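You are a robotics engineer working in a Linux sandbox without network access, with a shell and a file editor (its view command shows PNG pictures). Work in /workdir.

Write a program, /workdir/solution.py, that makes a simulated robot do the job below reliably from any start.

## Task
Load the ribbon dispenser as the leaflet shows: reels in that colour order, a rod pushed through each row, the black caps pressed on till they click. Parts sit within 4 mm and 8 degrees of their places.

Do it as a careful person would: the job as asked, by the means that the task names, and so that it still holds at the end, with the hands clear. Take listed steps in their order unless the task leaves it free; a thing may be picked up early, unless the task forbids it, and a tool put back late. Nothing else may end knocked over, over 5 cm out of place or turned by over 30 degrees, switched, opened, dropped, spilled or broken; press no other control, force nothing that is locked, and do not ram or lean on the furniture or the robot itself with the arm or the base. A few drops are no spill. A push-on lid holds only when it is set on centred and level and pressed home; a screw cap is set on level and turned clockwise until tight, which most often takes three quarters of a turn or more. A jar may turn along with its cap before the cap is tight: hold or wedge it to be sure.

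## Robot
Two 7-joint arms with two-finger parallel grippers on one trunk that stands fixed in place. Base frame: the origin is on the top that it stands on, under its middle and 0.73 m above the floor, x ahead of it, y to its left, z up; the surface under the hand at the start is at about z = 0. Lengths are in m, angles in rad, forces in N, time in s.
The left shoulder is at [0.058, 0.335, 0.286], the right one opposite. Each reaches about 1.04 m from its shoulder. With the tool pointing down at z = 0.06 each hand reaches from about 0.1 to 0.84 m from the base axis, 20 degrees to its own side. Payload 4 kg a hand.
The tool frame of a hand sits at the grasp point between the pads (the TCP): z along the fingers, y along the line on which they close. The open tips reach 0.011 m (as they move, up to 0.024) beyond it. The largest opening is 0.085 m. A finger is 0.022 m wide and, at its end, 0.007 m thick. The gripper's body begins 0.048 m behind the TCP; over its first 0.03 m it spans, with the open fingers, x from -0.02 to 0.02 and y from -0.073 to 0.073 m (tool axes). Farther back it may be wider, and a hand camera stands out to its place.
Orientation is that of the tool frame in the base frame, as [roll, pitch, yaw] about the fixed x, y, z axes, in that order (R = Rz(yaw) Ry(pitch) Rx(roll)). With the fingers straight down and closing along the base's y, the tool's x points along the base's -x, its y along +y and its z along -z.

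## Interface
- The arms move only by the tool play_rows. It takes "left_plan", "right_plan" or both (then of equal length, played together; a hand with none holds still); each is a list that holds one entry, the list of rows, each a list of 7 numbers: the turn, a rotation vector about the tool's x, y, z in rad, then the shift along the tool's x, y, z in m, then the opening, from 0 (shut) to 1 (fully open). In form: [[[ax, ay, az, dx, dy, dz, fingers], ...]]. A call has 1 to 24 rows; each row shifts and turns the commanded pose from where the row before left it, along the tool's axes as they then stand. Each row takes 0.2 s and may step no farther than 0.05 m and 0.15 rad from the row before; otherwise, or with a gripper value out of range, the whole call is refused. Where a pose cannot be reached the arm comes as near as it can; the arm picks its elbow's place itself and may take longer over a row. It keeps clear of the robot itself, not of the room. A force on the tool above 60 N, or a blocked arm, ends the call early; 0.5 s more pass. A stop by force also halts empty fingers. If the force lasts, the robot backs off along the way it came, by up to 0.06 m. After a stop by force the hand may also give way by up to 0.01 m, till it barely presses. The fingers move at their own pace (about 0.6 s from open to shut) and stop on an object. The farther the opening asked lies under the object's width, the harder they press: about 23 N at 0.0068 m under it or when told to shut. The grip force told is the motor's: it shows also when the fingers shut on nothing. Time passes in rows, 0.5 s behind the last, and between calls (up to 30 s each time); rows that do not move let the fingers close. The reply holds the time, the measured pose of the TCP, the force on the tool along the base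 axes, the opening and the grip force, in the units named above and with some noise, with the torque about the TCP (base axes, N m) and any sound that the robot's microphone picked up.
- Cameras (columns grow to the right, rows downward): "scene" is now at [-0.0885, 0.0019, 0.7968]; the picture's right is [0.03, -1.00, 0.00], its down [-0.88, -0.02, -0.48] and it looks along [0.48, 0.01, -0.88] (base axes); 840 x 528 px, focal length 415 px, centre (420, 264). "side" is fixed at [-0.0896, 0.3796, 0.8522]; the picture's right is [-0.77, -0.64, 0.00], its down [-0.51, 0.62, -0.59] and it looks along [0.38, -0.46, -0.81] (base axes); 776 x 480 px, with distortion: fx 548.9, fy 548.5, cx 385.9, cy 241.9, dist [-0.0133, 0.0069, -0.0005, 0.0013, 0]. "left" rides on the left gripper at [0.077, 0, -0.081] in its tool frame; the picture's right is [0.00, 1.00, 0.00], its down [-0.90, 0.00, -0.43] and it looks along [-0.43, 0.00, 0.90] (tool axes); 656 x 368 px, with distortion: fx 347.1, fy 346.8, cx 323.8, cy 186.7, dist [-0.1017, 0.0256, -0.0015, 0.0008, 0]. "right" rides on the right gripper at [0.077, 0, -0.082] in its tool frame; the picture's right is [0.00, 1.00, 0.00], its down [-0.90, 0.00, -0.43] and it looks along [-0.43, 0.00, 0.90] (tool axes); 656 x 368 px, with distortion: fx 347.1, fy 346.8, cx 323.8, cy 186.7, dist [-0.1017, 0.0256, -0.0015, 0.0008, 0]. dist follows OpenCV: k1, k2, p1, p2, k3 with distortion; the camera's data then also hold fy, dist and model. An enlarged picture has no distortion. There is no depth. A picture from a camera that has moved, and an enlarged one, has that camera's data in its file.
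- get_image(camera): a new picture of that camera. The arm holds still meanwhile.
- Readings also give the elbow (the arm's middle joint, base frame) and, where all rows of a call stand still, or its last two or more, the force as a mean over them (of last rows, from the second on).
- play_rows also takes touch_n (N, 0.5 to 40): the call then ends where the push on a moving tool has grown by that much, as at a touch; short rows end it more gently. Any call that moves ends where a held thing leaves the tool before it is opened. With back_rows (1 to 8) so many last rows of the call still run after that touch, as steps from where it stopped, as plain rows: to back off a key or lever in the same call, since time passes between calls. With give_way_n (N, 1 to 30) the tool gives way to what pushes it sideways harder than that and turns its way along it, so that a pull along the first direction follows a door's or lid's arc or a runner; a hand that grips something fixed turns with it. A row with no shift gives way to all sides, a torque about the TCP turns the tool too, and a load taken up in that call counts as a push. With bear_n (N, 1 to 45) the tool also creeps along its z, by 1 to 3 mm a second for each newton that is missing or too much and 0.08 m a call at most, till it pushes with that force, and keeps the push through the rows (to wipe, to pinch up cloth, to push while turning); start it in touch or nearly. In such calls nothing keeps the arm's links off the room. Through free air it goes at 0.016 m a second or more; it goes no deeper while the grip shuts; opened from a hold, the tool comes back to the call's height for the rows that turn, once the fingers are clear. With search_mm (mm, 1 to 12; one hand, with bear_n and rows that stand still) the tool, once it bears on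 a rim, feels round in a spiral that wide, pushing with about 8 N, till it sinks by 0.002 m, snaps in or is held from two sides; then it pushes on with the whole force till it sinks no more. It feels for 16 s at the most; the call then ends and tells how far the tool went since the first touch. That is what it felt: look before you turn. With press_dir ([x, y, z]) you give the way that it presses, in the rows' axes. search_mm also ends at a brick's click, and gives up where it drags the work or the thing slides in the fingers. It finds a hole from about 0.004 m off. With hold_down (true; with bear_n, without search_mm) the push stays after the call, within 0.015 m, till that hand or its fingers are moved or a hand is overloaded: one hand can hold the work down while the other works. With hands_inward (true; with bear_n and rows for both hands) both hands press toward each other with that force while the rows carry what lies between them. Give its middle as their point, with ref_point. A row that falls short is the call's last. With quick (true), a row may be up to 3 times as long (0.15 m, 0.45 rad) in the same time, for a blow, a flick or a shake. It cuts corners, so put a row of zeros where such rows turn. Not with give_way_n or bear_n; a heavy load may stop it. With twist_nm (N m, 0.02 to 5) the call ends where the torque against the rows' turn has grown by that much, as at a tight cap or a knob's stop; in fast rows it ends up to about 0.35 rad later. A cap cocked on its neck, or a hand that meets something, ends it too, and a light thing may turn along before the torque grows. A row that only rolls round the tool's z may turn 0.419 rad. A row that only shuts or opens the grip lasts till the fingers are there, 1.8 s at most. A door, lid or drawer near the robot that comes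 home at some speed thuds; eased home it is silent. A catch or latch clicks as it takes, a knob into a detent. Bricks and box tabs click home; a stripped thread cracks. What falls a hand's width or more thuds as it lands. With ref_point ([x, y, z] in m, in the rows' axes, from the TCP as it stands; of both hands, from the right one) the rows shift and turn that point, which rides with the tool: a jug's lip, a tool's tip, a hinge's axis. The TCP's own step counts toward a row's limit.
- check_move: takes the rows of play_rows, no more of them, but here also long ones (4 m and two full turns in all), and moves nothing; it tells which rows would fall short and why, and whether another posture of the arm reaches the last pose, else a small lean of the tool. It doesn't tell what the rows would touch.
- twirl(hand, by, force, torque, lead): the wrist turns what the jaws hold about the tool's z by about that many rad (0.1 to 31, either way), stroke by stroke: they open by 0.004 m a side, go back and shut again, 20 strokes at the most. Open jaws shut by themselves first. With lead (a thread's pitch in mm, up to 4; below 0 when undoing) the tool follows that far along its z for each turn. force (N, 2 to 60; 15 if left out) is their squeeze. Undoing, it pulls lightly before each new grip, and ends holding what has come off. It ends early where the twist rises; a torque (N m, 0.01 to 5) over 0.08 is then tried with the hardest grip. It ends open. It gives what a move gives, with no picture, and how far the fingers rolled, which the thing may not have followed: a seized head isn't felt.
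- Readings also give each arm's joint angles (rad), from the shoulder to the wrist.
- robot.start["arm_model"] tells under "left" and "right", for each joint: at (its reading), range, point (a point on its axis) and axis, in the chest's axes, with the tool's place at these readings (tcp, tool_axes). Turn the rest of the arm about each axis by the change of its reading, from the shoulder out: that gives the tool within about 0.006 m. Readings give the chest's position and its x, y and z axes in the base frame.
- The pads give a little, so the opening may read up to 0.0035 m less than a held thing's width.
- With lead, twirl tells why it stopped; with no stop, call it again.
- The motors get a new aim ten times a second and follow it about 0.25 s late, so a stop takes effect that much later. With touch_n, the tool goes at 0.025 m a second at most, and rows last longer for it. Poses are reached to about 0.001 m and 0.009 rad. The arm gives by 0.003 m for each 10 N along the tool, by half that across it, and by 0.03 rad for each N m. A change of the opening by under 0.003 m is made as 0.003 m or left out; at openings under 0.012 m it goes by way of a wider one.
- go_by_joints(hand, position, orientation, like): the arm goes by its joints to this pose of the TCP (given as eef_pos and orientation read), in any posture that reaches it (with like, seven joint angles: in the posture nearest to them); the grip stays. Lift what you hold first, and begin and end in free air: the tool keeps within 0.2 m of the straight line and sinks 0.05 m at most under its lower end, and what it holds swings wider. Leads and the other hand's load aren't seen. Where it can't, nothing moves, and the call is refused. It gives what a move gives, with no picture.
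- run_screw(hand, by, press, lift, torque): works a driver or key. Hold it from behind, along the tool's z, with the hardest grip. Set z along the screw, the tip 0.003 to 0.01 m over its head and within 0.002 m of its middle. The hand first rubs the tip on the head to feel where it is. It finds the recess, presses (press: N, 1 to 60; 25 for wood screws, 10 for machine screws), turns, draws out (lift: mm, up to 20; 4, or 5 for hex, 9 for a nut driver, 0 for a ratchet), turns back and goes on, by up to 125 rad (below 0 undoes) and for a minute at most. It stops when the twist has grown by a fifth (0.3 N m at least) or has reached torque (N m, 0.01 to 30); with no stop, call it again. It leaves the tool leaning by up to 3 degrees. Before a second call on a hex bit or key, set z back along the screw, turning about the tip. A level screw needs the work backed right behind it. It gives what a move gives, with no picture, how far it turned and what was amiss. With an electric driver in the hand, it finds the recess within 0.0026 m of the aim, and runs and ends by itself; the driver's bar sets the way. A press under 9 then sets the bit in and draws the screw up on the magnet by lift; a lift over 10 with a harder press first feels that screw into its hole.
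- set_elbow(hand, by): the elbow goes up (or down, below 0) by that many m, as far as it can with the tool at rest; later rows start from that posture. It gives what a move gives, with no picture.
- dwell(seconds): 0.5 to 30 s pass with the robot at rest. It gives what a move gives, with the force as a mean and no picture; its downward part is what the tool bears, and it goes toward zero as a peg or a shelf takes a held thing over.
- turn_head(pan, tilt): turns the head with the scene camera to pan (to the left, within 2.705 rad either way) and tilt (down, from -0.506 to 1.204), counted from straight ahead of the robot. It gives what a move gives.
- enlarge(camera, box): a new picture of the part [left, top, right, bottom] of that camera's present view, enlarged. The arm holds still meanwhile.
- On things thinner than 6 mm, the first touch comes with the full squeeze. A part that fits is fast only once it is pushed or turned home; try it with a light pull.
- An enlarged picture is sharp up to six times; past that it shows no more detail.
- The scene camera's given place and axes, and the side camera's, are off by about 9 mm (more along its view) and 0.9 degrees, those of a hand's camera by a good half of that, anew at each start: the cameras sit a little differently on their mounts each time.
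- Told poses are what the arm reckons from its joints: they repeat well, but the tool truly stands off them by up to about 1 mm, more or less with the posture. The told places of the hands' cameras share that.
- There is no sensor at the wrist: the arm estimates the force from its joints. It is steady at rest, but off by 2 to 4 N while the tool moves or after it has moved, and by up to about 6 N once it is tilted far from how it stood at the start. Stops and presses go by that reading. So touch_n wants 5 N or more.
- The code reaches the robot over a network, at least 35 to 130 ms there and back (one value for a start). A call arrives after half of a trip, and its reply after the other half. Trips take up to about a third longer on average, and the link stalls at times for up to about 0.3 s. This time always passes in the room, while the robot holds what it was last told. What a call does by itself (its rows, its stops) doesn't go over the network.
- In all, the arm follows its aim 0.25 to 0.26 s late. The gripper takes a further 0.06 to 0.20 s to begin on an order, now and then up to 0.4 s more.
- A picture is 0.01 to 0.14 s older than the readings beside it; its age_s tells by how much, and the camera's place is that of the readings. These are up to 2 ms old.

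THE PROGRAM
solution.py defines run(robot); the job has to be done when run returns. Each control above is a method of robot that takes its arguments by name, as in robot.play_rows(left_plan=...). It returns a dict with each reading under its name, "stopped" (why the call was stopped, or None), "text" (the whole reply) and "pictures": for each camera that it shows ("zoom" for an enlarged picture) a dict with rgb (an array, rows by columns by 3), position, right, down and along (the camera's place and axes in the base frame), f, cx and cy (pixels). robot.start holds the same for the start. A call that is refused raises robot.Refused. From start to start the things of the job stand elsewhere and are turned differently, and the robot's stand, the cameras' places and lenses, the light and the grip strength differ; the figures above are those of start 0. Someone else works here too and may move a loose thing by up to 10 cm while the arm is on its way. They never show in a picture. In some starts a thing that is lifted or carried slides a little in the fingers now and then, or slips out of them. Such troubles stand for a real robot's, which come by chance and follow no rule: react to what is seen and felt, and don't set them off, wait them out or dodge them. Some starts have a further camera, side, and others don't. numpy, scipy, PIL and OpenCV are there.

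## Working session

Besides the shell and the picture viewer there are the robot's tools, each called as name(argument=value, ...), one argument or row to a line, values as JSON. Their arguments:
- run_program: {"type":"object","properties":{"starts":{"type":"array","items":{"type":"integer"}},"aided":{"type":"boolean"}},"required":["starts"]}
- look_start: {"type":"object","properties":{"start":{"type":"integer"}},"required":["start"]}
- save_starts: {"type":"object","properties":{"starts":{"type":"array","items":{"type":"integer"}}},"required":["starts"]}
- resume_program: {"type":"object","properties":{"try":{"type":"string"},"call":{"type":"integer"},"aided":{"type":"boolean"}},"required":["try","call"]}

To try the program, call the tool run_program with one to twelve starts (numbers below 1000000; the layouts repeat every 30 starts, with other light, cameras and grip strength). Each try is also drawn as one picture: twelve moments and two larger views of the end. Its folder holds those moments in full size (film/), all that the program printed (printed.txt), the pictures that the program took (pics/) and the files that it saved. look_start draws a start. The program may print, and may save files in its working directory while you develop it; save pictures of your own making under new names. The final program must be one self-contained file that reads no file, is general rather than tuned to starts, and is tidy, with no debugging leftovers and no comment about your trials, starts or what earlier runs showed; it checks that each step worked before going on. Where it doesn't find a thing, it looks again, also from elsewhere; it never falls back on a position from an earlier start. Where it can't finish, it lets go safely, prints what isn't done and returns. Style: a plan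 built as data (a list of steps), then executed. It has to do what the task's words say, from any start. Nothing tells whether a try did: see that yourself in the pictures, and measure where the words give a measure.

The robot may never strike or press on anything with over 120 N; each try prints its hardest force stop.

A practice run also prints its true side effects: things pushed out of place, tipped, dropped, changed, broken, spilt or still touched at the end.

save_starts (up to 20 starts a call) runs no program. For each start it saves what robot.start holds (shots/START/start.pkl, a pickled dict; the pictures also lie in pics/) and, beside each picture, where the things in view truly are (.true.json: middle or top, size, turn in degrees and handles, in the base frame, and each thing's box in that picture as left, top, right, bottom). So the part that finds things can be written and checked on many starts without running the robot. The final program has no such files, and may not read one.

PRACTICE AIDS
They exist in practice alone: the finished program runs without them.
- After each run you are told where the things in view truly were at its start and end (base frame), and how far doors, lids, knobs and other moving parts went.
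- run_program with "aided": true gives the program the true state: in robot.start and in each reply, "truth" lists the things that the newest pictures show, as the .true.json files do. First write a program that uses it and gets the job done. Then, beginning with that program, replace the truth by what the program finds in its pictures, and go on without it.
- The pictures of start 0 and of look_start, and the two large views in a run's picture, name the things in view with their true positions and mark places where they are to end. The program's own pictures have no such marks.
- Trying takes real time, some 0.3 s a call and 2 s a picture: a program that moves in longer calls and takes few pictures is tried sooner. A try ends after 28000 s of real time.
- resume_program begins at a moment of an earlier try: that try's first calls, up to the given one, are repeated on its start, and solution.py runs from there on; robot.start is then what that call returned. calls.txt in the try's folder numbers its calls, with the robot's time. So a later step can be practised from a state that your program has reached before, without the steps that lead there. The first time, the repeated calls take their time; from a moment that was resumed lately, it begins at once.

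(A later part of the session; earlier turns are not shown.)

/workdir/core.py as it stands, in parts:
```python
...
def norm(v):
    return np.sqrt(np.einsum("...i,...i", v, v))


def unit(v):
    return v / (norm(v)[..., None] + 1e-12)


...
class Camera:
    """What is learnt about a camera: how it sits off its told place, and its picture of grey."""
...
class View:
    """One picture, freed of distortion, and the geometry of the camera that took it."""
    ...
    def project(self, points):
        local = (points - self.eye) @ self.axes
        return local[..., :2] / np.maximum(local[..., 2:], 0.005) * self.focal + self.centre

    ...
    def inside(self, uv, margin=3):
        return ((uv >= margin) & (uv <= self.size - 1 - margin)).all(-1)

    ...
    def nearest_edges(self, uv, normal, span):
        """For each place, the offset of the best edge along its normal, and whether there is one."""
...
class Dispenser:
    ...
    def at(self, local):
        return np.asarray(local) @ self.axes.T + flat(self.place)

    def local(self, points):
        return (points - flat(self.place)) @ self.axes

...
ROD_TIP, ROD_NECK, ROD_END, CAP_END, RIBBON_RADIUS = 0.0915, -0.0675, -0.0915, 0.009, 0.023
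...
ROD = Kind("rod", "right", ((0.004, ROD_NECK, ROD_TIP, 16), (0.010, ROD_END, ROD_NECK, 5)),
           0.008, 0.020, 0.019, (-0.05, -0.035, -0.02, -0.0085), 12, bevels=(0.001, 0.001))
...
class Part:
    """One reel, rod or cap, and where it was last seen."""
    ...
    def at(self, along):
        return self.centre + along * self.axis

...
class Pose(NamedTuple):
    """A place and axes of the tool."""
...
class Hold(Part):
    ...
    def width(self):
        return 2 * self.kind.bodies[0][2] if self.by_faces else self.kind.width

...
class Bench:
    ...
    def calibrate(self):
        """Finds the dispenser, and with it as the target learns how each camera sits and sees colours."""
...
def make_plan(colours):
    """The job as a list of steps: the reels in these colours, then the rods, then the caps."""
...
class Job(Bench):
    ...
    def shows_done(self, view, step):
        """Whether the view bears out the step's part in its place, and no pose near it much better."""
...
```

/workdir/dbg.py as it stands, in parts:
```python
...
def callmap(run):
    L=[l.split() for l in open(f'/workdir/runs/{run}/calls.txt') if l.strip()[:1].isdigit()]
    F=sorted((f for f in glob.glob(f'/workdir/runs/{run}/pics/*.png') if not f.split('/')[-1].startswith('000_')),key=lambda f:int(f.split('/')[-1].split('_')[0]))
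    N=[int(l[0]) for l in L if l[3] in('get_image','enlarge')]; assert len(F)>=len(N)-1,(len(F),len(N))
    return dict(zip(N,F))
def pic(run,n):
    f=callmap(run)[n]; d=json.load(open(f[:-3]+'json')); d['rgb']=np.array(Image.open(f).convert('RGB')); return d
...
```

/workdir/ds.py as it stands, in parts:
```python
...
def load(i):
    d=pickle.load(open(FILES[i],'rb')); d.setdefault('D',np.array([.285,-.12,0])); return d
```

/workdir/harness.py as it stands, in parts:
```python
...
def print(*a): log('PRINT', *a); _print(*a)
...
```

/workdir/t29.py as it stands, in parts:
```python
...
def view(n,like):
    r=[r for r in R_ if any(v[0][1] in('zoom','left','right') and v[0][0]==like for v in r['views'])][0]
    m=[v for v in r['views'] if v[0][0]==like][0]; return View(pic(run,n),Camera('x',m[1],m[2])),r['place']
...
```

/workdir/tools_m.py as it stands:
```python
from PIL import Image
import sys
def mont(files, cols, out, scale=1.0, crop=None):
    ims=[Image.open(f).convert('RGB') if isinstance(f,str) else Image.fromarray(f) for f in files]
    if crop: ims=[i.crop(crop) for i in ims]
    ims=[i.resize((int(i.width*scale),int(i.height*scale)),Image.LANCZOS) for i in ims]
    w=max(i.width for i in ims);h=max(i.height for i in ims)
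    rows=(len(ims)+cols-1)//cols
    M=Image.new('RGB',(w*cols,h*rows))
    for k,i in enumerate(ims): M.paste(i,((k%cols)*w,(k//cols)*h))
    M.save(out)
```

run_program(
  starts=[21166,21034,5019,6027,17,319],
  aided=true,
)

```text
start 21166: the program ran to its end; ended at 154 s after 101 calls; force stops 0; side effects: none; picture: runs/044_start21166/film.png
truly, at the start (base frame, m): green ribbon reel middle [0.242, 0.296, 0.036], turned 0.0 degrees; teal ribbon reel middle [0.337, 0.14, 0.036], turned 0.0 degrees; blue ribbon reel middle [0.242, 0.192, 0.036], turned 0.0 degrees; purple ribbon reel middle [0.337, 0.244, 0.036], turned 0.0 degrees; wooden rod middle [0.203, -0.238, 0.027], turned -157.0 degrees; pink ribbon reel middle [0.242, 0.244, 0.036], turned 0.0 degrees; red ribbon reel middle [0.337, 0.296, 0.036], turned 0.0 degrees; orange ribbon reel middle [0.242, 0.14, 0.036], turned 0.0 degrees; yellow ribbon reel middle [0.337, 0.192, 0.036], turned 0.0 degrees; wooden rod middle [0.161, -0.238, 0.027], turned -157.0 degrees; black end cap middle [0.172, 0.104, 0.022], turned 0.0 degrees; black end cap middle [0.172, 0.159, 0.022], turned 0.0 degrees; ribbon leaflet middle [0.551, -0.022, 0.133], turned -91.0 degrees; ribbon dispenser middle [0.285, -0.02, 0.036], turned -90.0 degrees; ribbon work board middle [0.275, -0.02, 0.013], turned -90.0 degrees
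truly, at the end (base frame, m): green ribbon reel middle [0.242, 0.296, 0.036], turned 0.0 degrees; teal ribbon reel middle [0.337, 0.14, 0.036], turned 0.0 degrees; blue ribbon reel middle [0.242, 0.192, 0.036], turned 0.0 degrees; purple ribbon reel middle [0.337, 0.244, 0.036], turned 0.0 degrees; wooden rod middle [0.325, -0.067, 0.048], turned -135.0 degrees; pink ribbon reel middle [0.242, 0.244, 0.036], turned 0.0 degrees; red ribbon reel middle [0.337, 0.296, 0.036], turned 0.0 degrees; orange ribbon reel middle [0.242, 0.14, 0.036], turned 0.0 degrees; yellow ribbon reel middle [0.337, 0.192, 0.036], turned 0.0 degrees; wooden rod middle [0.245, -0.103, 0.039], turned -159.0 degrees; black end cap middle [0.172, 0.104, 0.022], turned 0.0 degrees; black end cap middle [0.172, 0.159, 0.022], turned 0.0 degrees

start 21034: the program ran to its end; ended at 165 s after 103 calls; force stops 0; side effects: none; picture: runs/044_start21034/film.png
truly, at the start (base frame, m): green ribbon reel middle [0.242, 0.296, 0.036], turned 0.0 degrees; teal ribbon reel middle [0.337, 0.14, 0.036], turned 0.0 degrees; blue ribbon reel middle [0.242, 0.192, 0.036], turned 0.0 degrees; purple ribbon reel middle [0.337, 0.244, 0.036], turned 0.0 degrees; wooden rod middle [0.203, -0.238, 0.027], turned -157.0 degrees; pink ribbon reel middle [0.242, 0.244, 0.036], turned 0.0 degrees; red ribbon reel middle [0.337, 0.296, 0.036], turned 0.0 degrees; orange ribbon reel middle [0.242, 0.14, 0.036], turned 0.0 degrees; yellow ribbon reel middle [0.337, 0.192, 0.036], turned 0.0 degrees; wooden rod middle [0.161, -0.238, 0.027], turned -157.0 degrees; black end cap middle [0.172, 0.104, 0.022], turned 0.0 degrees; black end cap middle [0.172, 0.159, 0.022], turned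 0.0 degrees; ribbon leaflet middle [0.554, 0.026, 0.133], turned -87.0 degrees; ribbon dispenser middle [0.285, -0.02, 0.036], turned -90.0 degrees; ribbon work board middle [0.275, -0.02, 0.013], turned -90.0 degrees
truly, at the end (base frame, m): green ribbon reel middle [0.242, 0.296, 0.036], turned 0.0 degrees; teal ribbon reel middle [0.337, 0.14, 0.036], turned 0.0 degrees; blue ribbon reel middle [0.242, 0.192, 0.036], turned 0.0 degrees; purple ribbon reel middle [0.337, 0.244, 0.036], turned 0.0 degrees; wooden rod middle [0.325, -0.066, 0.048], turned -165.0 degrees; pink ribbon reel middle [0.242, 0.244, 0.036], turned 0.0 degrees; red ribbon reel middle [0.337, 0.296, 0.036], turned 0.0 degrees; orange ribbon reel middle [0.242, 0.14, 0.036], turned 0.0 degrees; yellow ribbon reel middle [0.337, 0.192, 0.036], turned 0.0 degrees; wooden rod middle [0.245, -0.065, 0.048], turned -143.0 degrees; black end cap middle [0.172, 0.104, 0.022], turned 0.0 degrees; black end cap middle [0.172, 0.159, 0.022], turned 0.0 degrees

start 5019: the program ran to its end; ended at 160 s after 103 calls; force stops 0; side effects: none; picture: runs/044_start5019/film.png
truly, at the start (base frame, m): green ribbon reel middle [0.292, 0.296, 0.036], turned 0.0 degrees; teal ribbon reel middle [0.387, 0.14, 0.036], turned 0.0 degrees; blue ribbon reel middle [0.292, 0.192, 0.036], turned 0.0 degrees; purple ribbon reel middle [0.387, 0.244, 0.036], turned 0.0 degrees; wooden rod middle [0.253, -0.238, 0.027], turned -157.0 degrees; pink ribbon reel middle [0.292, 0.244, 0.036], turned 0.0 degrees; red ribbon reel middle [0.387, 0.296, 0.036], turned 0.0 degrees; orange ribbon reel middle [0.292, 0.14, 0.036], turned 0.0 degrees; yellow ribbon reel middle [0.387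, 0.192, 0.036], turned 0.0 degrees; wooden rod middle [0.211, -0.238, 0.027], turned -157.0 degrees; black end cap middle [0.222, 0.104, 0.022], turned 0.0 degrees; black end cap middle [0.222, 0.159, 0.022], turned 0.0 degrees; ribbon leaflet middle [0.584, -0.005, 0.133], turned -92.0 degrees; ribbon dispenser middle [0.335, -0.02, 0.036], turned -90.0 degrees; ribbon work board middle [0.325, -0.02, 0.013], turned -90.0 degrees
truly, at the end (base frame, m): green ribbon reel middle [0.292, 0.296, 0.036], turned 0.0 degrees; teal ribbon reel middle [0.387, 0.14, 0.036], turned 0.0 degrees; blue ribbon reel middle [0.292, 0.192, 0.036], turned 0.0 degrees; purple ribbon reel middle [0.387, 0.244, 0.036], turned 0.0 degrees; wooden rod middle [0.375, -0.064, 0.049], turned -135.0 degrees; pink ribbon reel middle [0.292, 0.244, 0.036], turned 0.0 degrees; red ribbon reel middle [0.387, 0.296, 0.036], turned 0.0 degrees; orange ribbon reel middle [0.292, 0.14, 0.036], turned 0.0 degrees; yellow ribbon reel middle [0.387, 0.192, 0.036], turned 0.0 degrees; wooden rod middle [0.295, -0.067, 0.048], turned -135.0 degrees; black end cap middle [0.222, 0.104, 0.022], turned 0.0 degrees; black end cap middle [0.222, 0.159, 0.022], turned 0.0 degrees

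start 6027: the program ran to its end; ended at 150 s after 105 calls; force stops 0; side effects: none; picture: runs/044_start6027/film.png
truly, at the start (base frame, m): green ribbon reel middle [0.242, 0.246, 0.036], turned 0.0 degrees; teal ribbon reel middle [0.337, 0.09, 0.036], turned 0.0 degrees; blue ribbon reel middle [0.242, 0.142, 0.036], turned 0.0 degrees; purple ribbon reel middle [0.337, 0.194, 0.036], turned 0.0 degrees; wooden rod middle [0.203, -0.288, 0.027], turned -157.0 degrees; pink ribbon reel middle [0.242, 0.194, 0.036], turned 0.0 degrees; red ribbon reel middle [0.337, 0.246, 0.036], turned 0.0 degrees; orange ribbon reel middle [0.242, 0.09, 0.036], turned 0.0 degrees; yellow ribbon reel middle [0.337, 0.142, 0.036], turned 0.0 degrees; wooden rod middle [0.161, -0.288, 0.027], turned -157.0 degrees; black end cap middle [0.172, 0.054, 0.022], turned 0.0 degrees; black end cap middle [0.172, 0.109, 0.022], turned 0.0 degrees; ribbon leaflet middle [0.546, -0.057, 0.133], turned -93.0 degrees; ribbon dispenser middle [0.285, -0.07, 0.036], turned -90.0 degrees; ribbon work board middle [0.275, -0.07, 0.013], turned -90.0 degrees
truly, at the end (base frame, m): green ribbon reel middle [0.242, 0.246, 0.036], turned 0.0 degrees; teal ribbon reel middle [0.337, 0.09, 0.036], turned 0.0 degrees; blue ribbon reel middle [0.242, 0.142, 0.036], turned 0.0 degrees; purple ribbon reel middle [0.337, 0.194, 0.036], turned 0.0 degrees; wooden rod middle [0.325, -0.117, 0.048], turned -165.0 degrees; pink ribbon reel middle [0.242, 0.194, 0.036], turned 0.0 degrees; red ribbon reel middle [0.337, 0.246, 0.036], turned 0.0 degrees; orange ribbon reel middle [0.242, 0.09, 0.036], turned 0.0 degrees; yellow ribbon reel middle [0.337, 0.142, 0.036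], turned 0.0 degrees; wooden rod middle [0.244, -0.152, 0.039], turned -166.0 degrees; black end cap middle [0.172, 0.054, 0.022], turned 0.0 degrees; black end cap middle [0.172, 0.109, 0.022], turned 0.0 degrees

start 17: the program ran to its end; ended at 153 s after 102 calls; force stops 0; side effects: none; picture: runs/044_start17/film.png
truly, at the start (base frame, m): green ribbon reel middle [0.242, 0.296, 0.036], turned 0.0 degrees; teal ribbon reel middle [0.337, 0.14, 0.036], turned 0.0 degrees; blue ribbon reel middle [0.242, 0.192, 0.036], turned 0.0 degrees; purple ribbon reel middle [0.337, 0.244, 0.036], turned 0.0 degrees; wooden rod middle [0.203, -0.238, 0.027], turned -157.0 degrees; pink ribbon reel middle [0.242, 0.244, 0.036], turned 0.0 degrees; red ribbon reel middle [0.337, 0.296, 0.036], turned 0.0 degrees; orange ribbon reel middle [0.242, 0.14, 0.036], turned 0.0 degrees; yellow ribbon reel middle [0.337, 0.192, 0.036], turned 0.0 degrees; wooden rod middle [0.161, -0.238, 0.027], turned -157.0 degrees; black end cap middle [0.172, 0.104, 0.022], turned 0.0 degrees; black end cap middle [0.172, 0.159, 0.022], turned 0.0 degrees; ribbon leaflet middle [0.553, 0.059, 0.133], turned -90.0 degrees; ribbon dispenser middle [0.285, -0.02, 0.036], turned -90.0 degrees; ribbon work board middle [0.275, -0.02, 0.013], turned -90.0 degrees
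truly, at the end (base frame, m): green ribbon reel middle [0.242, 0.296, 0.036], turned 0.0 degrees; teal ribbon reel middle [0.337, 0.14, 0.036], turned 0.0 degrees; blue ribbon reel middle [0.242, 0.192, 0.036], turned 0.0 degrees; purple ribbon reel middle [0.337, 0.244, 0.036], turned 0.0 degrees; wooden rod middle [0.325, -0.066, 0.048], turned -135.0 degrees; pink ribbon reel middle [0.242, 0.244, 0.036], turned 0.0 degrees; red ribbon reel middle [0.337, 0.296, 0.036], turned 0.0 degrees; orange ribbon reel middle [0.242, 0.14, 0.036], turned 0.0 degrees; yellow ribbon reel middle [0.337, 0.192, 0.036], turned 0.0 degrees; wooden rod middle [0.244, -0.104, 0.039], turned -165.0 degrees; black end cap middle [0.172, 0.104, 0.022], turned 0.0 degrees; black end cap middle [0.172, 0.159, 0.022], turned 0.0 degrees

start 319: the program ran to its end; ended at 164 s after 105 calls; force stops 0; side effects: none; picture: runs/044_start319/film.png
truly, at the start (base frame, m): green ribbon reel middle [0.242, 0.246, 0.036], turned 0.0 degrees; teal ribbon reel middle [0.337, 0.09, 0.036], turned 0.0 degrees; blue ribbon reel middle [0.242, 0.142, 0.036], turned 0.0 degrees; purple ribbon reel middle [0.337, 0.194, 0.036], turned 0.0 degrees; wooden rod middle [0.203, -0.288, 0.027], turned -157.0 degrees; pink ribbon reel middle [0.242, 0.194, 0.036], turned 0.0 degrees; red ribbon reel middle [0.337, 0.246, 0.036], turned 0.0 degrees; orange ribbon reel middle [0.242, 0.09, 0.036], turned 0.0 degrees; yellow ribbon reel middle [0.337, 0.142, 0.036], turned 0.0 degrees; wooden rod middle [0.161, -0.288, 0.027], turned -157.0 degrees; black end cap middle [0.172, 0.054, 0.022], turned 0.0 degrees; black end cap middle [0.172, 0.109, 0.022], turned 0.0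 degrees; ribbon leaflet middle [0.542, -0.147, 0.133], turned -90.0 degrees; ribbon dispenser middle [0.285, -0.07, 0.036], turned -90.0 degrees; ribbon work board middle [0.275, -0.07, 0.013], turned -90.0 degrees
truly, at the end (base frame, m): green ribbon reel middle [0.242, 0.246, 0.036], turned 0.0 degrees; teal ribbon reel middle [0.337, 0.09, 0.036], turned 0.0 degrees; blue ribbon reel middle [0.242, 0.142, 0.036], turned 0.0 degrees; purple ribbon reel middle [0.337, 0.194, 0.036], turned 0.0 degrees; wooden rod middle [0.326, -0.152, 0.039], turned -143.0 degrees; pink ribbon reel middle [0.242, 0.194, 0.036], turned 0.0 degrees; red ribbon reel middle [0.337, 0.246, 0.036], turned 0.0 degrees; orange ribbon reel middle [0.242, 0.09, 0.036], turned 0.0 degrees; yellow ribbon reel middle [0.337, 0.142, 0.036], turned 0.0 degrees; wooden rod middle [0.244, -0.116, 0.048], turned -135.0 degrees; black end cap middle [0.172, 0.054, 0.022], turned 0.0 degrees; black end cap middle [0.172, 0.109, 0.022], turned 0.0 degrees; ribbon leaflet middle [0.542, -0.147, 0.133], turned -90.0 degrees
```

```bash
cd /workdir && grep -h -E "GRASP|PRIOR|inspect|feel" runs/044_start21166/log.txt | cut -c1-200; grep -h -E "GRASP|PRIOR" runs/044_start6027/log.txt | cut -c1-200; python3 - <<'EOF'
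from dbg import *
ims=[]
for run in ('044_start21166','044_start5019','044_start6027'):
    G=pickle.load(open(f'runs/{run}/gauge.pkl','rb')); M=callmap(run)
    ims+=[np.array(Image.open(M[v[0][0]]).convert('RGB').resize((420,236))) for v in G[0]['views']]
mont(ims,5,'v.png')
EOF
```

```text
   inspect [42, 45] wood rod score 0.62 at [ 203.  -235.4   25.8] axis [0.01, 1.0, 0.06] err [ 0.   2.6 -1.2] true yaw -157.0 tilt 87
   GRASP wood rod axis [1.0, 0.0, -0.2] tilt 0.31 room 2.9
   feel right 48 calls 1 True [-0.1  0.1  0.7] F [ 0.2 -1.7  0.6] w 19.6
PRIOR [ 325.2 -197.4   41.7] [0.005, 1.0, -0.002] err [ 0.2  1.6 -0.3] true yaw 178.0 tilt 91 tip off aim [ 0.3 -0.2 -0.3] tip [ 40.5 -85.3  41.5]
PRIOR [ 325.8 -197.4   71.5] [0.006, 0.969, 0.246] err [0.8 1.6 1.5] true yaw -145.0 tilt 76 tip off aim [ 0.6 -0.2 -0.2] tip [ 41.2 -88.2  94.1]
   feel right 65 calls 2 True [ 0.3 -0.5  0. ] F [ 2.1 -1.5 -0.8] w 7.6
   inspect [73, 76] wood rod score 0.60 at [ 160.9 -235.3   24.8] axis [0.0, 1.0, 0.05] err [-0.1  2.7 -2.2] true yaw -160.0 tilt 87
   GRASP wood rod axis [1.0, 0.0, -0.0] tilt 0.50 room 1.0
   feel right 79 calls 1 True [ 0.3 -0.3 -0.8] F [0.6 0.7 0.8] w 20.5
PRIOR [ 245.3 -196.5   41.8] [0.002, 1.0, -0.002] err [ 0.3  1.5 -0.2] true yaw -180.0 tilt 90 tip off aim [ 0.2  0.2 -0.2] tip [-39.7 -84.7  41.6]
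PRIOR [ 245.3 -196.4   71.6] [0.024, 0.97, 0.242] err [0.3 1.6 0.6] true yaw -157.0 tilt 76 tip off aim [ 0.3  0.3 -0.4] tip [-37.6 -87.2  93.7]
   feel right 96 calls 1 True [-0.6 -0.9 -0.5] F [-1.7 -2.5 -0.6] w 8.0
   GRASP wood rod axis [1.0, -0.0, -0.2] tilt 0.42 room 0.4
PRIOR [ 324.6 -247.7   42. ] [-0.004, 1.0, -0.003] err [ 0.6  0.3 -2. ] true yaw -179.0 tilt 89 tip off aim [-0.3  0.1 -0.2] tip [ 39.5 -84.9  41.7]
PRIOR [ 324.5 -247.5   72. ] [-0.006, 0.968, 0.249] err [ 0.5  0.5 -2. ] true yaw -158.0 tilt 75 tip off aim [-0.3  0.1  0.2] tip [ 39.2 -87.5  94.8]
   GRASP wood rod axis [1.0, -0.0, -0.0] tilt 0.50 room 0.6
PRIOR [ 244.2 -248.3   41.5] [0.002, 1.0, -0.003] err [ 0.2 -0.3 -1.5] true yaw 179.0 tilt 90 tip off aim [-0.2 -0.3 -0.4] tip [-40.3 -85.4  41.3]
PRIOR [ 244.9 -247.8   71.9] [0.037, 0.971, 0.236] err [-0.1  0.2 -1.1] true yaw -161.0 tilt 77 tip off aim [ 0.1  0.2 -0.3] tip [-36.5 -87.6  93.5]
```

View /workdir/v.png

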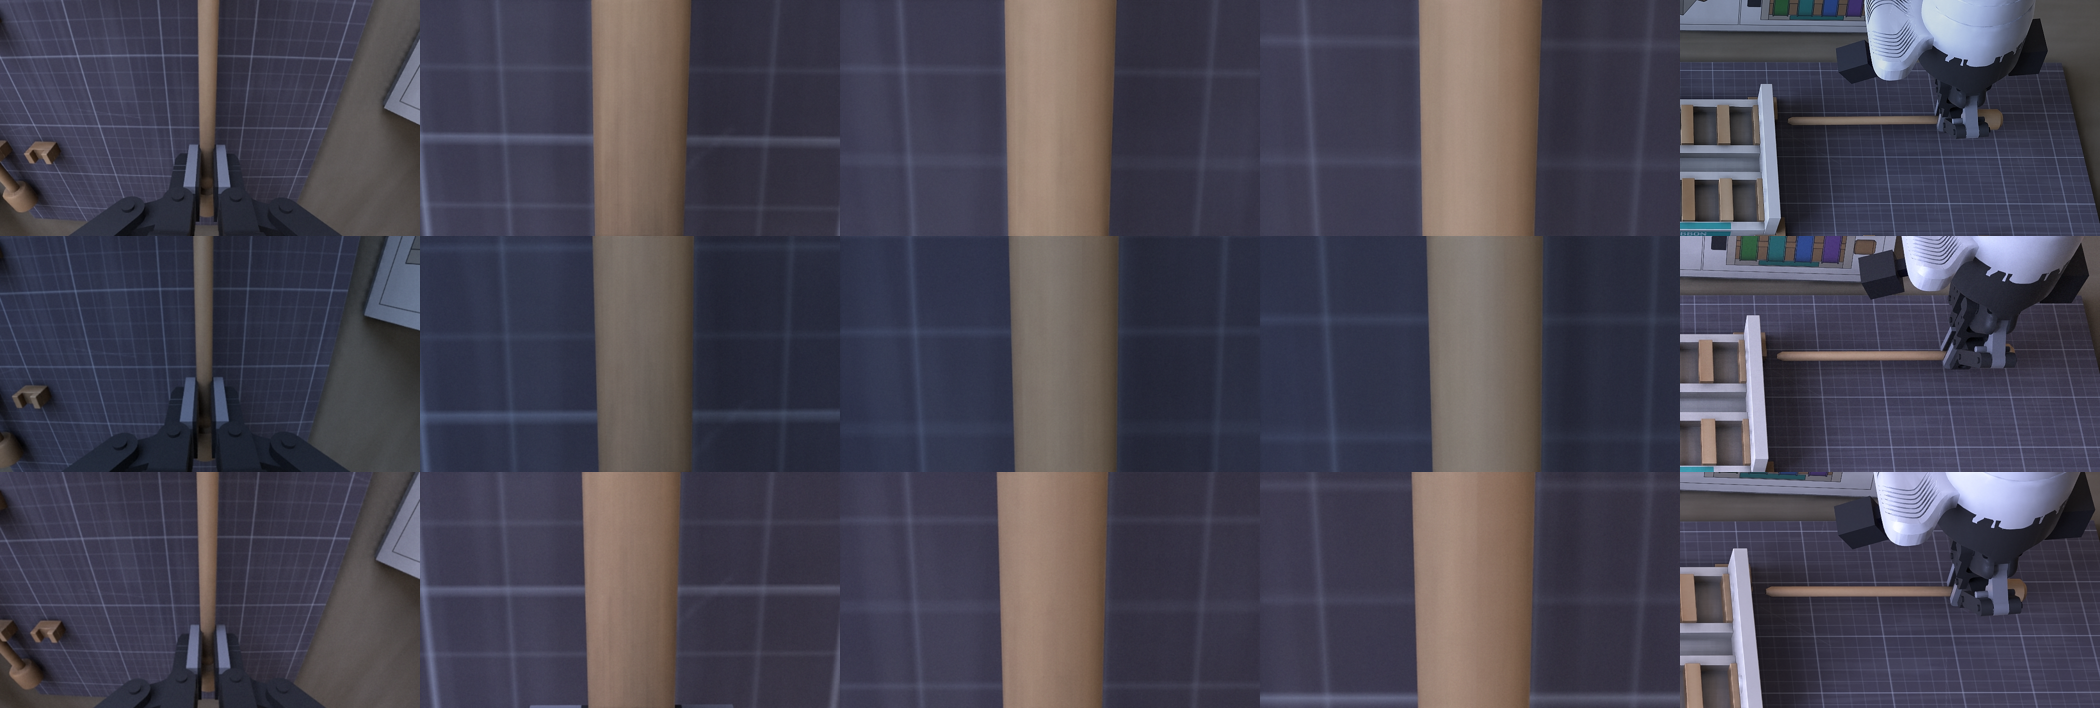

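```bash
cd /workdir && cat > t37.py <<'EOF'
from dbg import *
def gauge(view, rod, across):
    alongs=np.linspace(ROD_NECK,ROD_TIP,400); pts=rod.at(alongs[:,None]); pts=pts[view.inside(view.project(pts),20)]
    sides=[view.project(pts+s*0.004*across) for s in(1,-1)]; width=norm(sides[0]-sides[1]); normal=unit(sides[0]-sides[1])
    (a,fa),(b,fb)=(view.nearest_edges(uv,normal,25) for uv in sides)
    ratio=width/(width+a-b); m=np.median(ratio); ok=abs(ratio-m)<0.01
    return view.eye+m*(pts.mean(0)-view.eye), ok.mean(), np.median((a+b)/2)/width.mean()*8, ratio[ok].std()
for d in sorted(glob.glob('runs/044_*')):
    run=d[5:]
    for g in pickle.load(open(d+'/gauge.pkl','rb')):
        V=[View(pic(run,n[0]),Camera(nm,m,gr)) for n,nm,m,gr in g['views']]; P=Pose(*g['pose']); rod=Part(ROD,'wood',*g['prior'])
        R_=[gauge(v,rod,P.R[:,1]) for v in V[1:4]]; pts=np.array([r[0] for r in R_]); t=g['truth']
        axis=unit(pts[2]-pts[0]); centre=pts[0]+((rod.centre-pts[0])@axis)*axis; down=np.cross(rod.axis,P.R[:,1])
        print(run[9:],'along %.0f'%((P.p-rod.centre)@rod.axis*1000),'depth',(pts-rod.centre)@down*1000,'ok',[round(float(r[1]),2) for r in R_],'side %.1f'%R_[2][2],'| zerr prior %.1f gauge %.1f'%((rod.centre[2]-t['centre'][2])*1000,(centre[2]-t['centre'][2])*1000),'tilt prior %.1f gauge %.1f true %d'%(np.degrees(np.arccos(rod.axis[2])),np.degrees(np.arccos(axis[2])),t['tilt']))
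EOF
python3 t37.py
```

```text
17 along -47 depth [0.7 0.6 0.6] ok [1.0, 1.0, 1.0] side -0.4 | zerr prior 0.6 gauge -0.1 tilt prior 90.3 gauge 90.2 true 90
17 along -47 depth [0.8 0.8 1. ] ok [1.0, 1.0, 1.0] side 0.1 | zerr prior 0.7 gauge -0.1 tilt prior 75.7 gauge 75.8 true 76
17 along -9 depth [-1.  -1.  -1.4] ok [1.0, 1.0, 1.0] side -0.1 | zerr prior -0.0 gauge 0.8 tilt prior 89.9 gauge 89.4 true 90
17 along -9 depth [-0.9 -1.3 -1.8] ok [1.0, 1.0, 1.0] side -0.7 | zerr prior -0.3 gauge 0.2 tilt prior 75.7 gauge 74.4 true 75
21034 along -47 depth [-0.  -0.2 -0.3] ok [1.0, 1.0, 1.0] side -0.8 | zerr prior -0.5 gauge -0.4 tilt prior 90.0 gauge 89.7 true 90
21034 along -47 depth [0.5 0.4 0.6] ok [1.0, 1.0, 1.0] side 0.2 | zerr prior 0.9 gauge 0.4 tilt prior 75.9 gauge 76.0 true 76
21034 along -47 depth [0.4 0.2 0. ] ok [1.0, 1.0, 1.0] side -0.5 | zerr prior -0.3 gauge -0.5 tilt prior 89.9 gauge 89.5 true 90
21034 along -47 depth [0.7 0.5 0.4] ok [1.0, 1.0, 1.0] side -0.2 | zerr prior 1.4 gauge 0.9 tilt prior 75.7 gauge 75.4 true 76
21166 along -47 depth [-0.4 -0.2  0.1] ok [1.0, 1.0, 1.0] side 0.6 | zerr prior -0.3 gauge -0.1 tilt prior 90.1 gauge 90.7 true 91
21166 along -47 depth [-0.1  0.   0.2] ok [1.0, 1.0, 1.0] side 0.6 | zerr prior 1.5 gauge 1.5 tilt prior 75.8 gauge 76.2 true 76
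21166 along -9 depth [-1.  -0.9 -0.9] ok [1.0, 1.0, 1.0] side -0.2 | zerr prior -0.2 gauge 0.9 tilt prior 90.1 gauge 90.2 true 90
21166 along -9 depth [-0.6 -1.  -1.3] ok [1.0, 1.0, 1.0] side 0.1 | zerr prior 0.6 gauge 0.9 tilt prior 76.0 gauge 75.2 true 76
319 along -6 depth [-2.8 -2.6 -2.6] ok [1.0, 1.0, 1.0] side 0.1 | zerr prior -2.9 gauge -0.1 tilt prior 89.9 gauge 90.1 true 91
319 along -6 depth [-3.  -2.8 -2.6] ok [1.0, 1.0, 1.0] side -0.3 | zerr prior -2.8 gauge 0.2 tilt prior 75.9 gauge 76.3 true 77
319 along -47 depth [0.5 0.5 0.3] ok [0.93, 1.0, 1.0] side 0.1 | zerr prior 1.4 gauge 0.9 tilt prior 90.0 gauge 89.7 true 90
319 along -47 depth [0.3 0.4 0.4] ok [1.0, 1.0, 1.0] side 0.4 | zerr prior 0.8 gauge 0.5 tilt prior 75.9 gauge 76.0 true 76
5019 along -50 depth [-0.7 -0.8 -0.8] ok [1.0, 1.0, 1.0] side 0.8 | zerr prior 0.1 gauge 0.9 tilt prior 90.1 gauge 90.1 true 90
5019 along -50 depth [0.1 0.  0.2] ok [1.0, 1.0, 1.0] side 0.4 | zerr prior 0.7 gauge 0.6 tilt prior 75.7 gauge 75.7 true 76
5019 along -47 depth [0.7 0.8 1. ] ok [1.0, 1.0, 1.0] side 0.4 | zerr prior 0.4 gauge -0.5 tilt prior 89.7 gauge 90.1 true 90
5019 along -47 depth [0.6 0.7 0.7] ok [1.0, 1.0, 1.0] side 0.1 | zerr prior 0.3 gauge -0.3 tilt prior 75.5 gauge 75.5 true 76
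6027 along -47 depth [-2.  -2.4 -2.6] ok [1.0, 1.0, 1.0] side -0.1 | zerr prior -2.0 gauge 0.2 tilt prior 90.2 gauge 89.4 true 89
6027 along -47 depth [-1.8 -2.1 -2.3] ok [1.0, 1.0, 1.0] side 0.1 | zerr prior -2.0 gauge -0.0 tilt prior 75.6 gauge 75.0 true 75
6027 along -8 depth [-1.4 -1.3 -1.4] ok [1.0, 1.0, 1.0] side -0.3 | zerr prior -1.5 gauge -0.2 tilt prior 90.1 gauge 90.1 true 90
6027 along -8 depth [-1.5 -1.5 -1.5] ok [1.0, 1.0, 1.0] side 0.1 | zerr prior -1.1 gauge 0.4 tilt prior 76.3 gauge 76.3 true 77
```

```bash
cd /workdir && grep -h "shows_done.* rod " runs/0[234]*/log.txt | awk '{print $(NF-1)"/"$NF}' | sort | tr '\n' ' '; cat > t38.py <<'EOF'
from t35 import *
run='042_start21166'; cams,D=calibrate(run); V=View(pic(run,272),cams['scene'])
class J(Job):
    def __init__(s): s.dispenser=D
import core
_m=Part.match
def m(s,*a,**k):
    r=_m(s,*a,**k); print('%.2f'%r.score,D.local(r.centre)*1000,np.round(r.axis,2).tolist()); return r
Part.match=m
for step in make_plan('yellow orange red pink purple blue teal green'.split())[8:10]: print(step,J().shows_done(V,step))
EOF
python3 t38.py
```

```text
0.39/0.38 0.39/0.39 0.39/0.4 0.4/0.4 0.4/0.4 0.4/0.4 0.4/0.4 0.4/0.41 0.4/0.42 0.41/0.41 0.41/0.42 0.41/0.42 0.41/0.42 0.41/0.42 0.41/0.42 0.42/0.41 0.42/0.42 0.42/0.42 0.42/0.42 0.42/0.42 0.42/0.42 0.42/0.42 0.42/0.42 0.42/0.43 0.42/0.43 0.42/0.43 0.42/0.44 0.42/0.46 0.43/0.42 0.43/0.42 0.43/0.43 0.43/0.43 0.43/0.43 0.43/0.43 0.43/0.43 0.43/0.44 0.43/0.45 0.44/0.43 0.44/0.44 0.44/0.44 0.44/0.44 0.44/0.44 0.44/0.44 0.44/0.44 0.44/0.44 0.44/0.45 0.44/0.45 0.44/0.45 0.44/0.46 0.44/0.46 0.44/0.46 0.44/0.46 0.44/0.46 0.45/0.44 0.45/0.44 0.45/0.44 0.45/0.44 0.45/0.45 0.45/0.45 0.45/0.45 0.45/0.45 0.45/0.45 0.45/0.45 0.45/0.45 0.45/0.46 0.45/0.46 0.45/0.46 0.45/0.47 0.46/0.45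 0.46/0.45 0.46/0.46 0.46/0.46 0.46/0.46 0.46/0.46 0.46/0.46 0.46/0.46 0.46/0.46 0.46/0.46 0.46/0.46 0.46/0.46 0.46/0.47 0.46/0.47 0.46/0.47 0.46/0.47 0.46/0.47 0.46/0.47 0.46/0.47 0.46/0.48 0.46/0.48 0.46/0.48 0.46/0.5 0.47/0.46 0.47/0.47 0.47/0.47 0.47/0.47 0.47/0.47 0.47/0.47 0.47/0.47 0.47/0.47 0.47/0.48 0.47/0.48 0.47/0.48 0.47/0.48 0.47/0.48 0.47/0.48 0.47/0.48 0.47/0.48 0.47/0.48 0.47/0.48 0.47/0.49 0.47/0.5 0.48/0.46 0.48/0.48 0.48/0.48 0.48/0.48 0.48/0.48 0.48/0.48 0.48/0.48 0.48/0.48 0.48/0.48 0.48/0.49 0.48/0.49 0.48/0.49 0.48/0.49 0.48/0.49 0.48/0.49 0.48/0.49 0.48/0.49 0.48/0.5 0.48/0.5 0.48/0.5 0.48/0.5 0.49/0.48 0.49/0.49 0.49/0.49 0.49/0.49 0.49/0.49 0.49/0.49 0.49/0.5 0.49/0.5 0.49/0.5 0.49/0.5 0.49/0.5 0.49/0.5 0.49/0.5 0.49/0.5 0.49/0.5 0.49/0.51 0.49/0.51 0.49/0.51 0.49/0.51 0.49/0.51 0.49/0.51 0.49/0.51 0.49/0.51 0.49/0.51 0.49/0.51 0.5/0.49 0.5/0.49 0.5/0.5 0.5/0.5 0.5/0.5 0.5/0.5 0.5/0.5 0.5/0.5 0.5/0.5 0.5/0.5 0.5/0.5 0.5/0.5 0.5/0.5 0.5/0.5 0.5/0.5 0.5/0.51 0.5/0.51 0.5/0.51 0.5/0.51 0.5/0.51 0.5/0.51 0.5/0.51 0.5/0.51 0.5/0.51 0.5/0.51 0.5/0.51 0.5/0.51 0.5/0.53 0.51/0.51 0.51/0.51 0.51/0.51 0.51/0.51 0.51/0.51 0.51/0.51 0.51/0.51 0.51/0.51 0.51/0.51 0.51/0.51 0.51/0.51 0.51/0.51 0.51/0.51 0.51/0.51 0.51/0.51 0.51/0.51 0.51/0.51 0.51/0.51 0.51/0.51 0.51/0.51 0.51/0.51 0.51/0.51 0.51/0.51 0.51/0.51 0.51/0.51 0.51/0.51 0.51/0.51 0.51/0.51 0.51/0.51 0.51/0.51 0.51/0.52 0.51/0.52 0.51/0.52 0.51/0.52 0.51/0.52 0.51/0.52 0.51/0.52 0.51/0.52 0.51/0.52 0.51/0.52 0.51/0.52 0.51/0.52 0.51/0.52 0.51/0.52 0.51/0.52 0.51/0.52 0.51/0.52 0.51/0.52 0.51/0.52 0.52/0.51 0.52/0.51 0.52/0.52 0.52/0.52 0.52/0.52 0.52/0.52 0.52/0.52 0.52/0.52 0.52/0.52 0.52/0.52 0.52/0.52 0.52/0.52 0.52/0.52 0.52/0.52 0.52/0.52 0.52/0.52 0.52/0.52 0.52/0.52 0.52/0.52 0.52/0.52 0.52/0.52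 0.52/0.52 0.52/0.52 0.52/0.52 0.52/0.52 0.52/0.52 0.52/0.52 0.52/0.52 0.52/0.52 0.52/0.52 0.52/0.52 0.52/0.52 0.52/0.52 0.52/0.52 0.52/0.52 0.52/0.52 0.52/0.53 0.52/0.53 0.52/0.53 0.52/0.53 0.52/0.53 0.52/0.53 0.52/0.53 0.53/0.52 0.53/0.53 0.53/0.53 0.53/0.53 0.53/0.53 0.53/0.53 0.53/0.53 0.53/0.53 0.53/0.53 0.53/0.53 0.53/0.53 0.53/0.53 0.53/0.53 0.53/0.53 0.53/0.53 0.53/0.53 0.53/0.53 0.54/0.54 0.54/0.54 0.54/0.54 0.54/0.54 0.54/0.54 0.54/0.54 0.54/0.54 0.54/0.54 0.54/0.54 0.54/0.54 0.54/0.54 0.54/0.54 0.54/0.54 0.54/0.55 0.55/0.54 0.55/0.54 0.55/0.55 0.56/0.56 0.49 [38.  -7.5 44. ] [0.02, 1.0, -0.03]
0.50 [39.5 -4.8 41.8] [0.03, 1.0, -0.04]
wood rod of the far row True
0.34 [-39.1  -6.6  40.5] [-0.01, 1.0, 0.02]
0.34 [-40.4  -9.   42.8] [-0.02, 1.0, 0.04]
wood rod of the near row True
```

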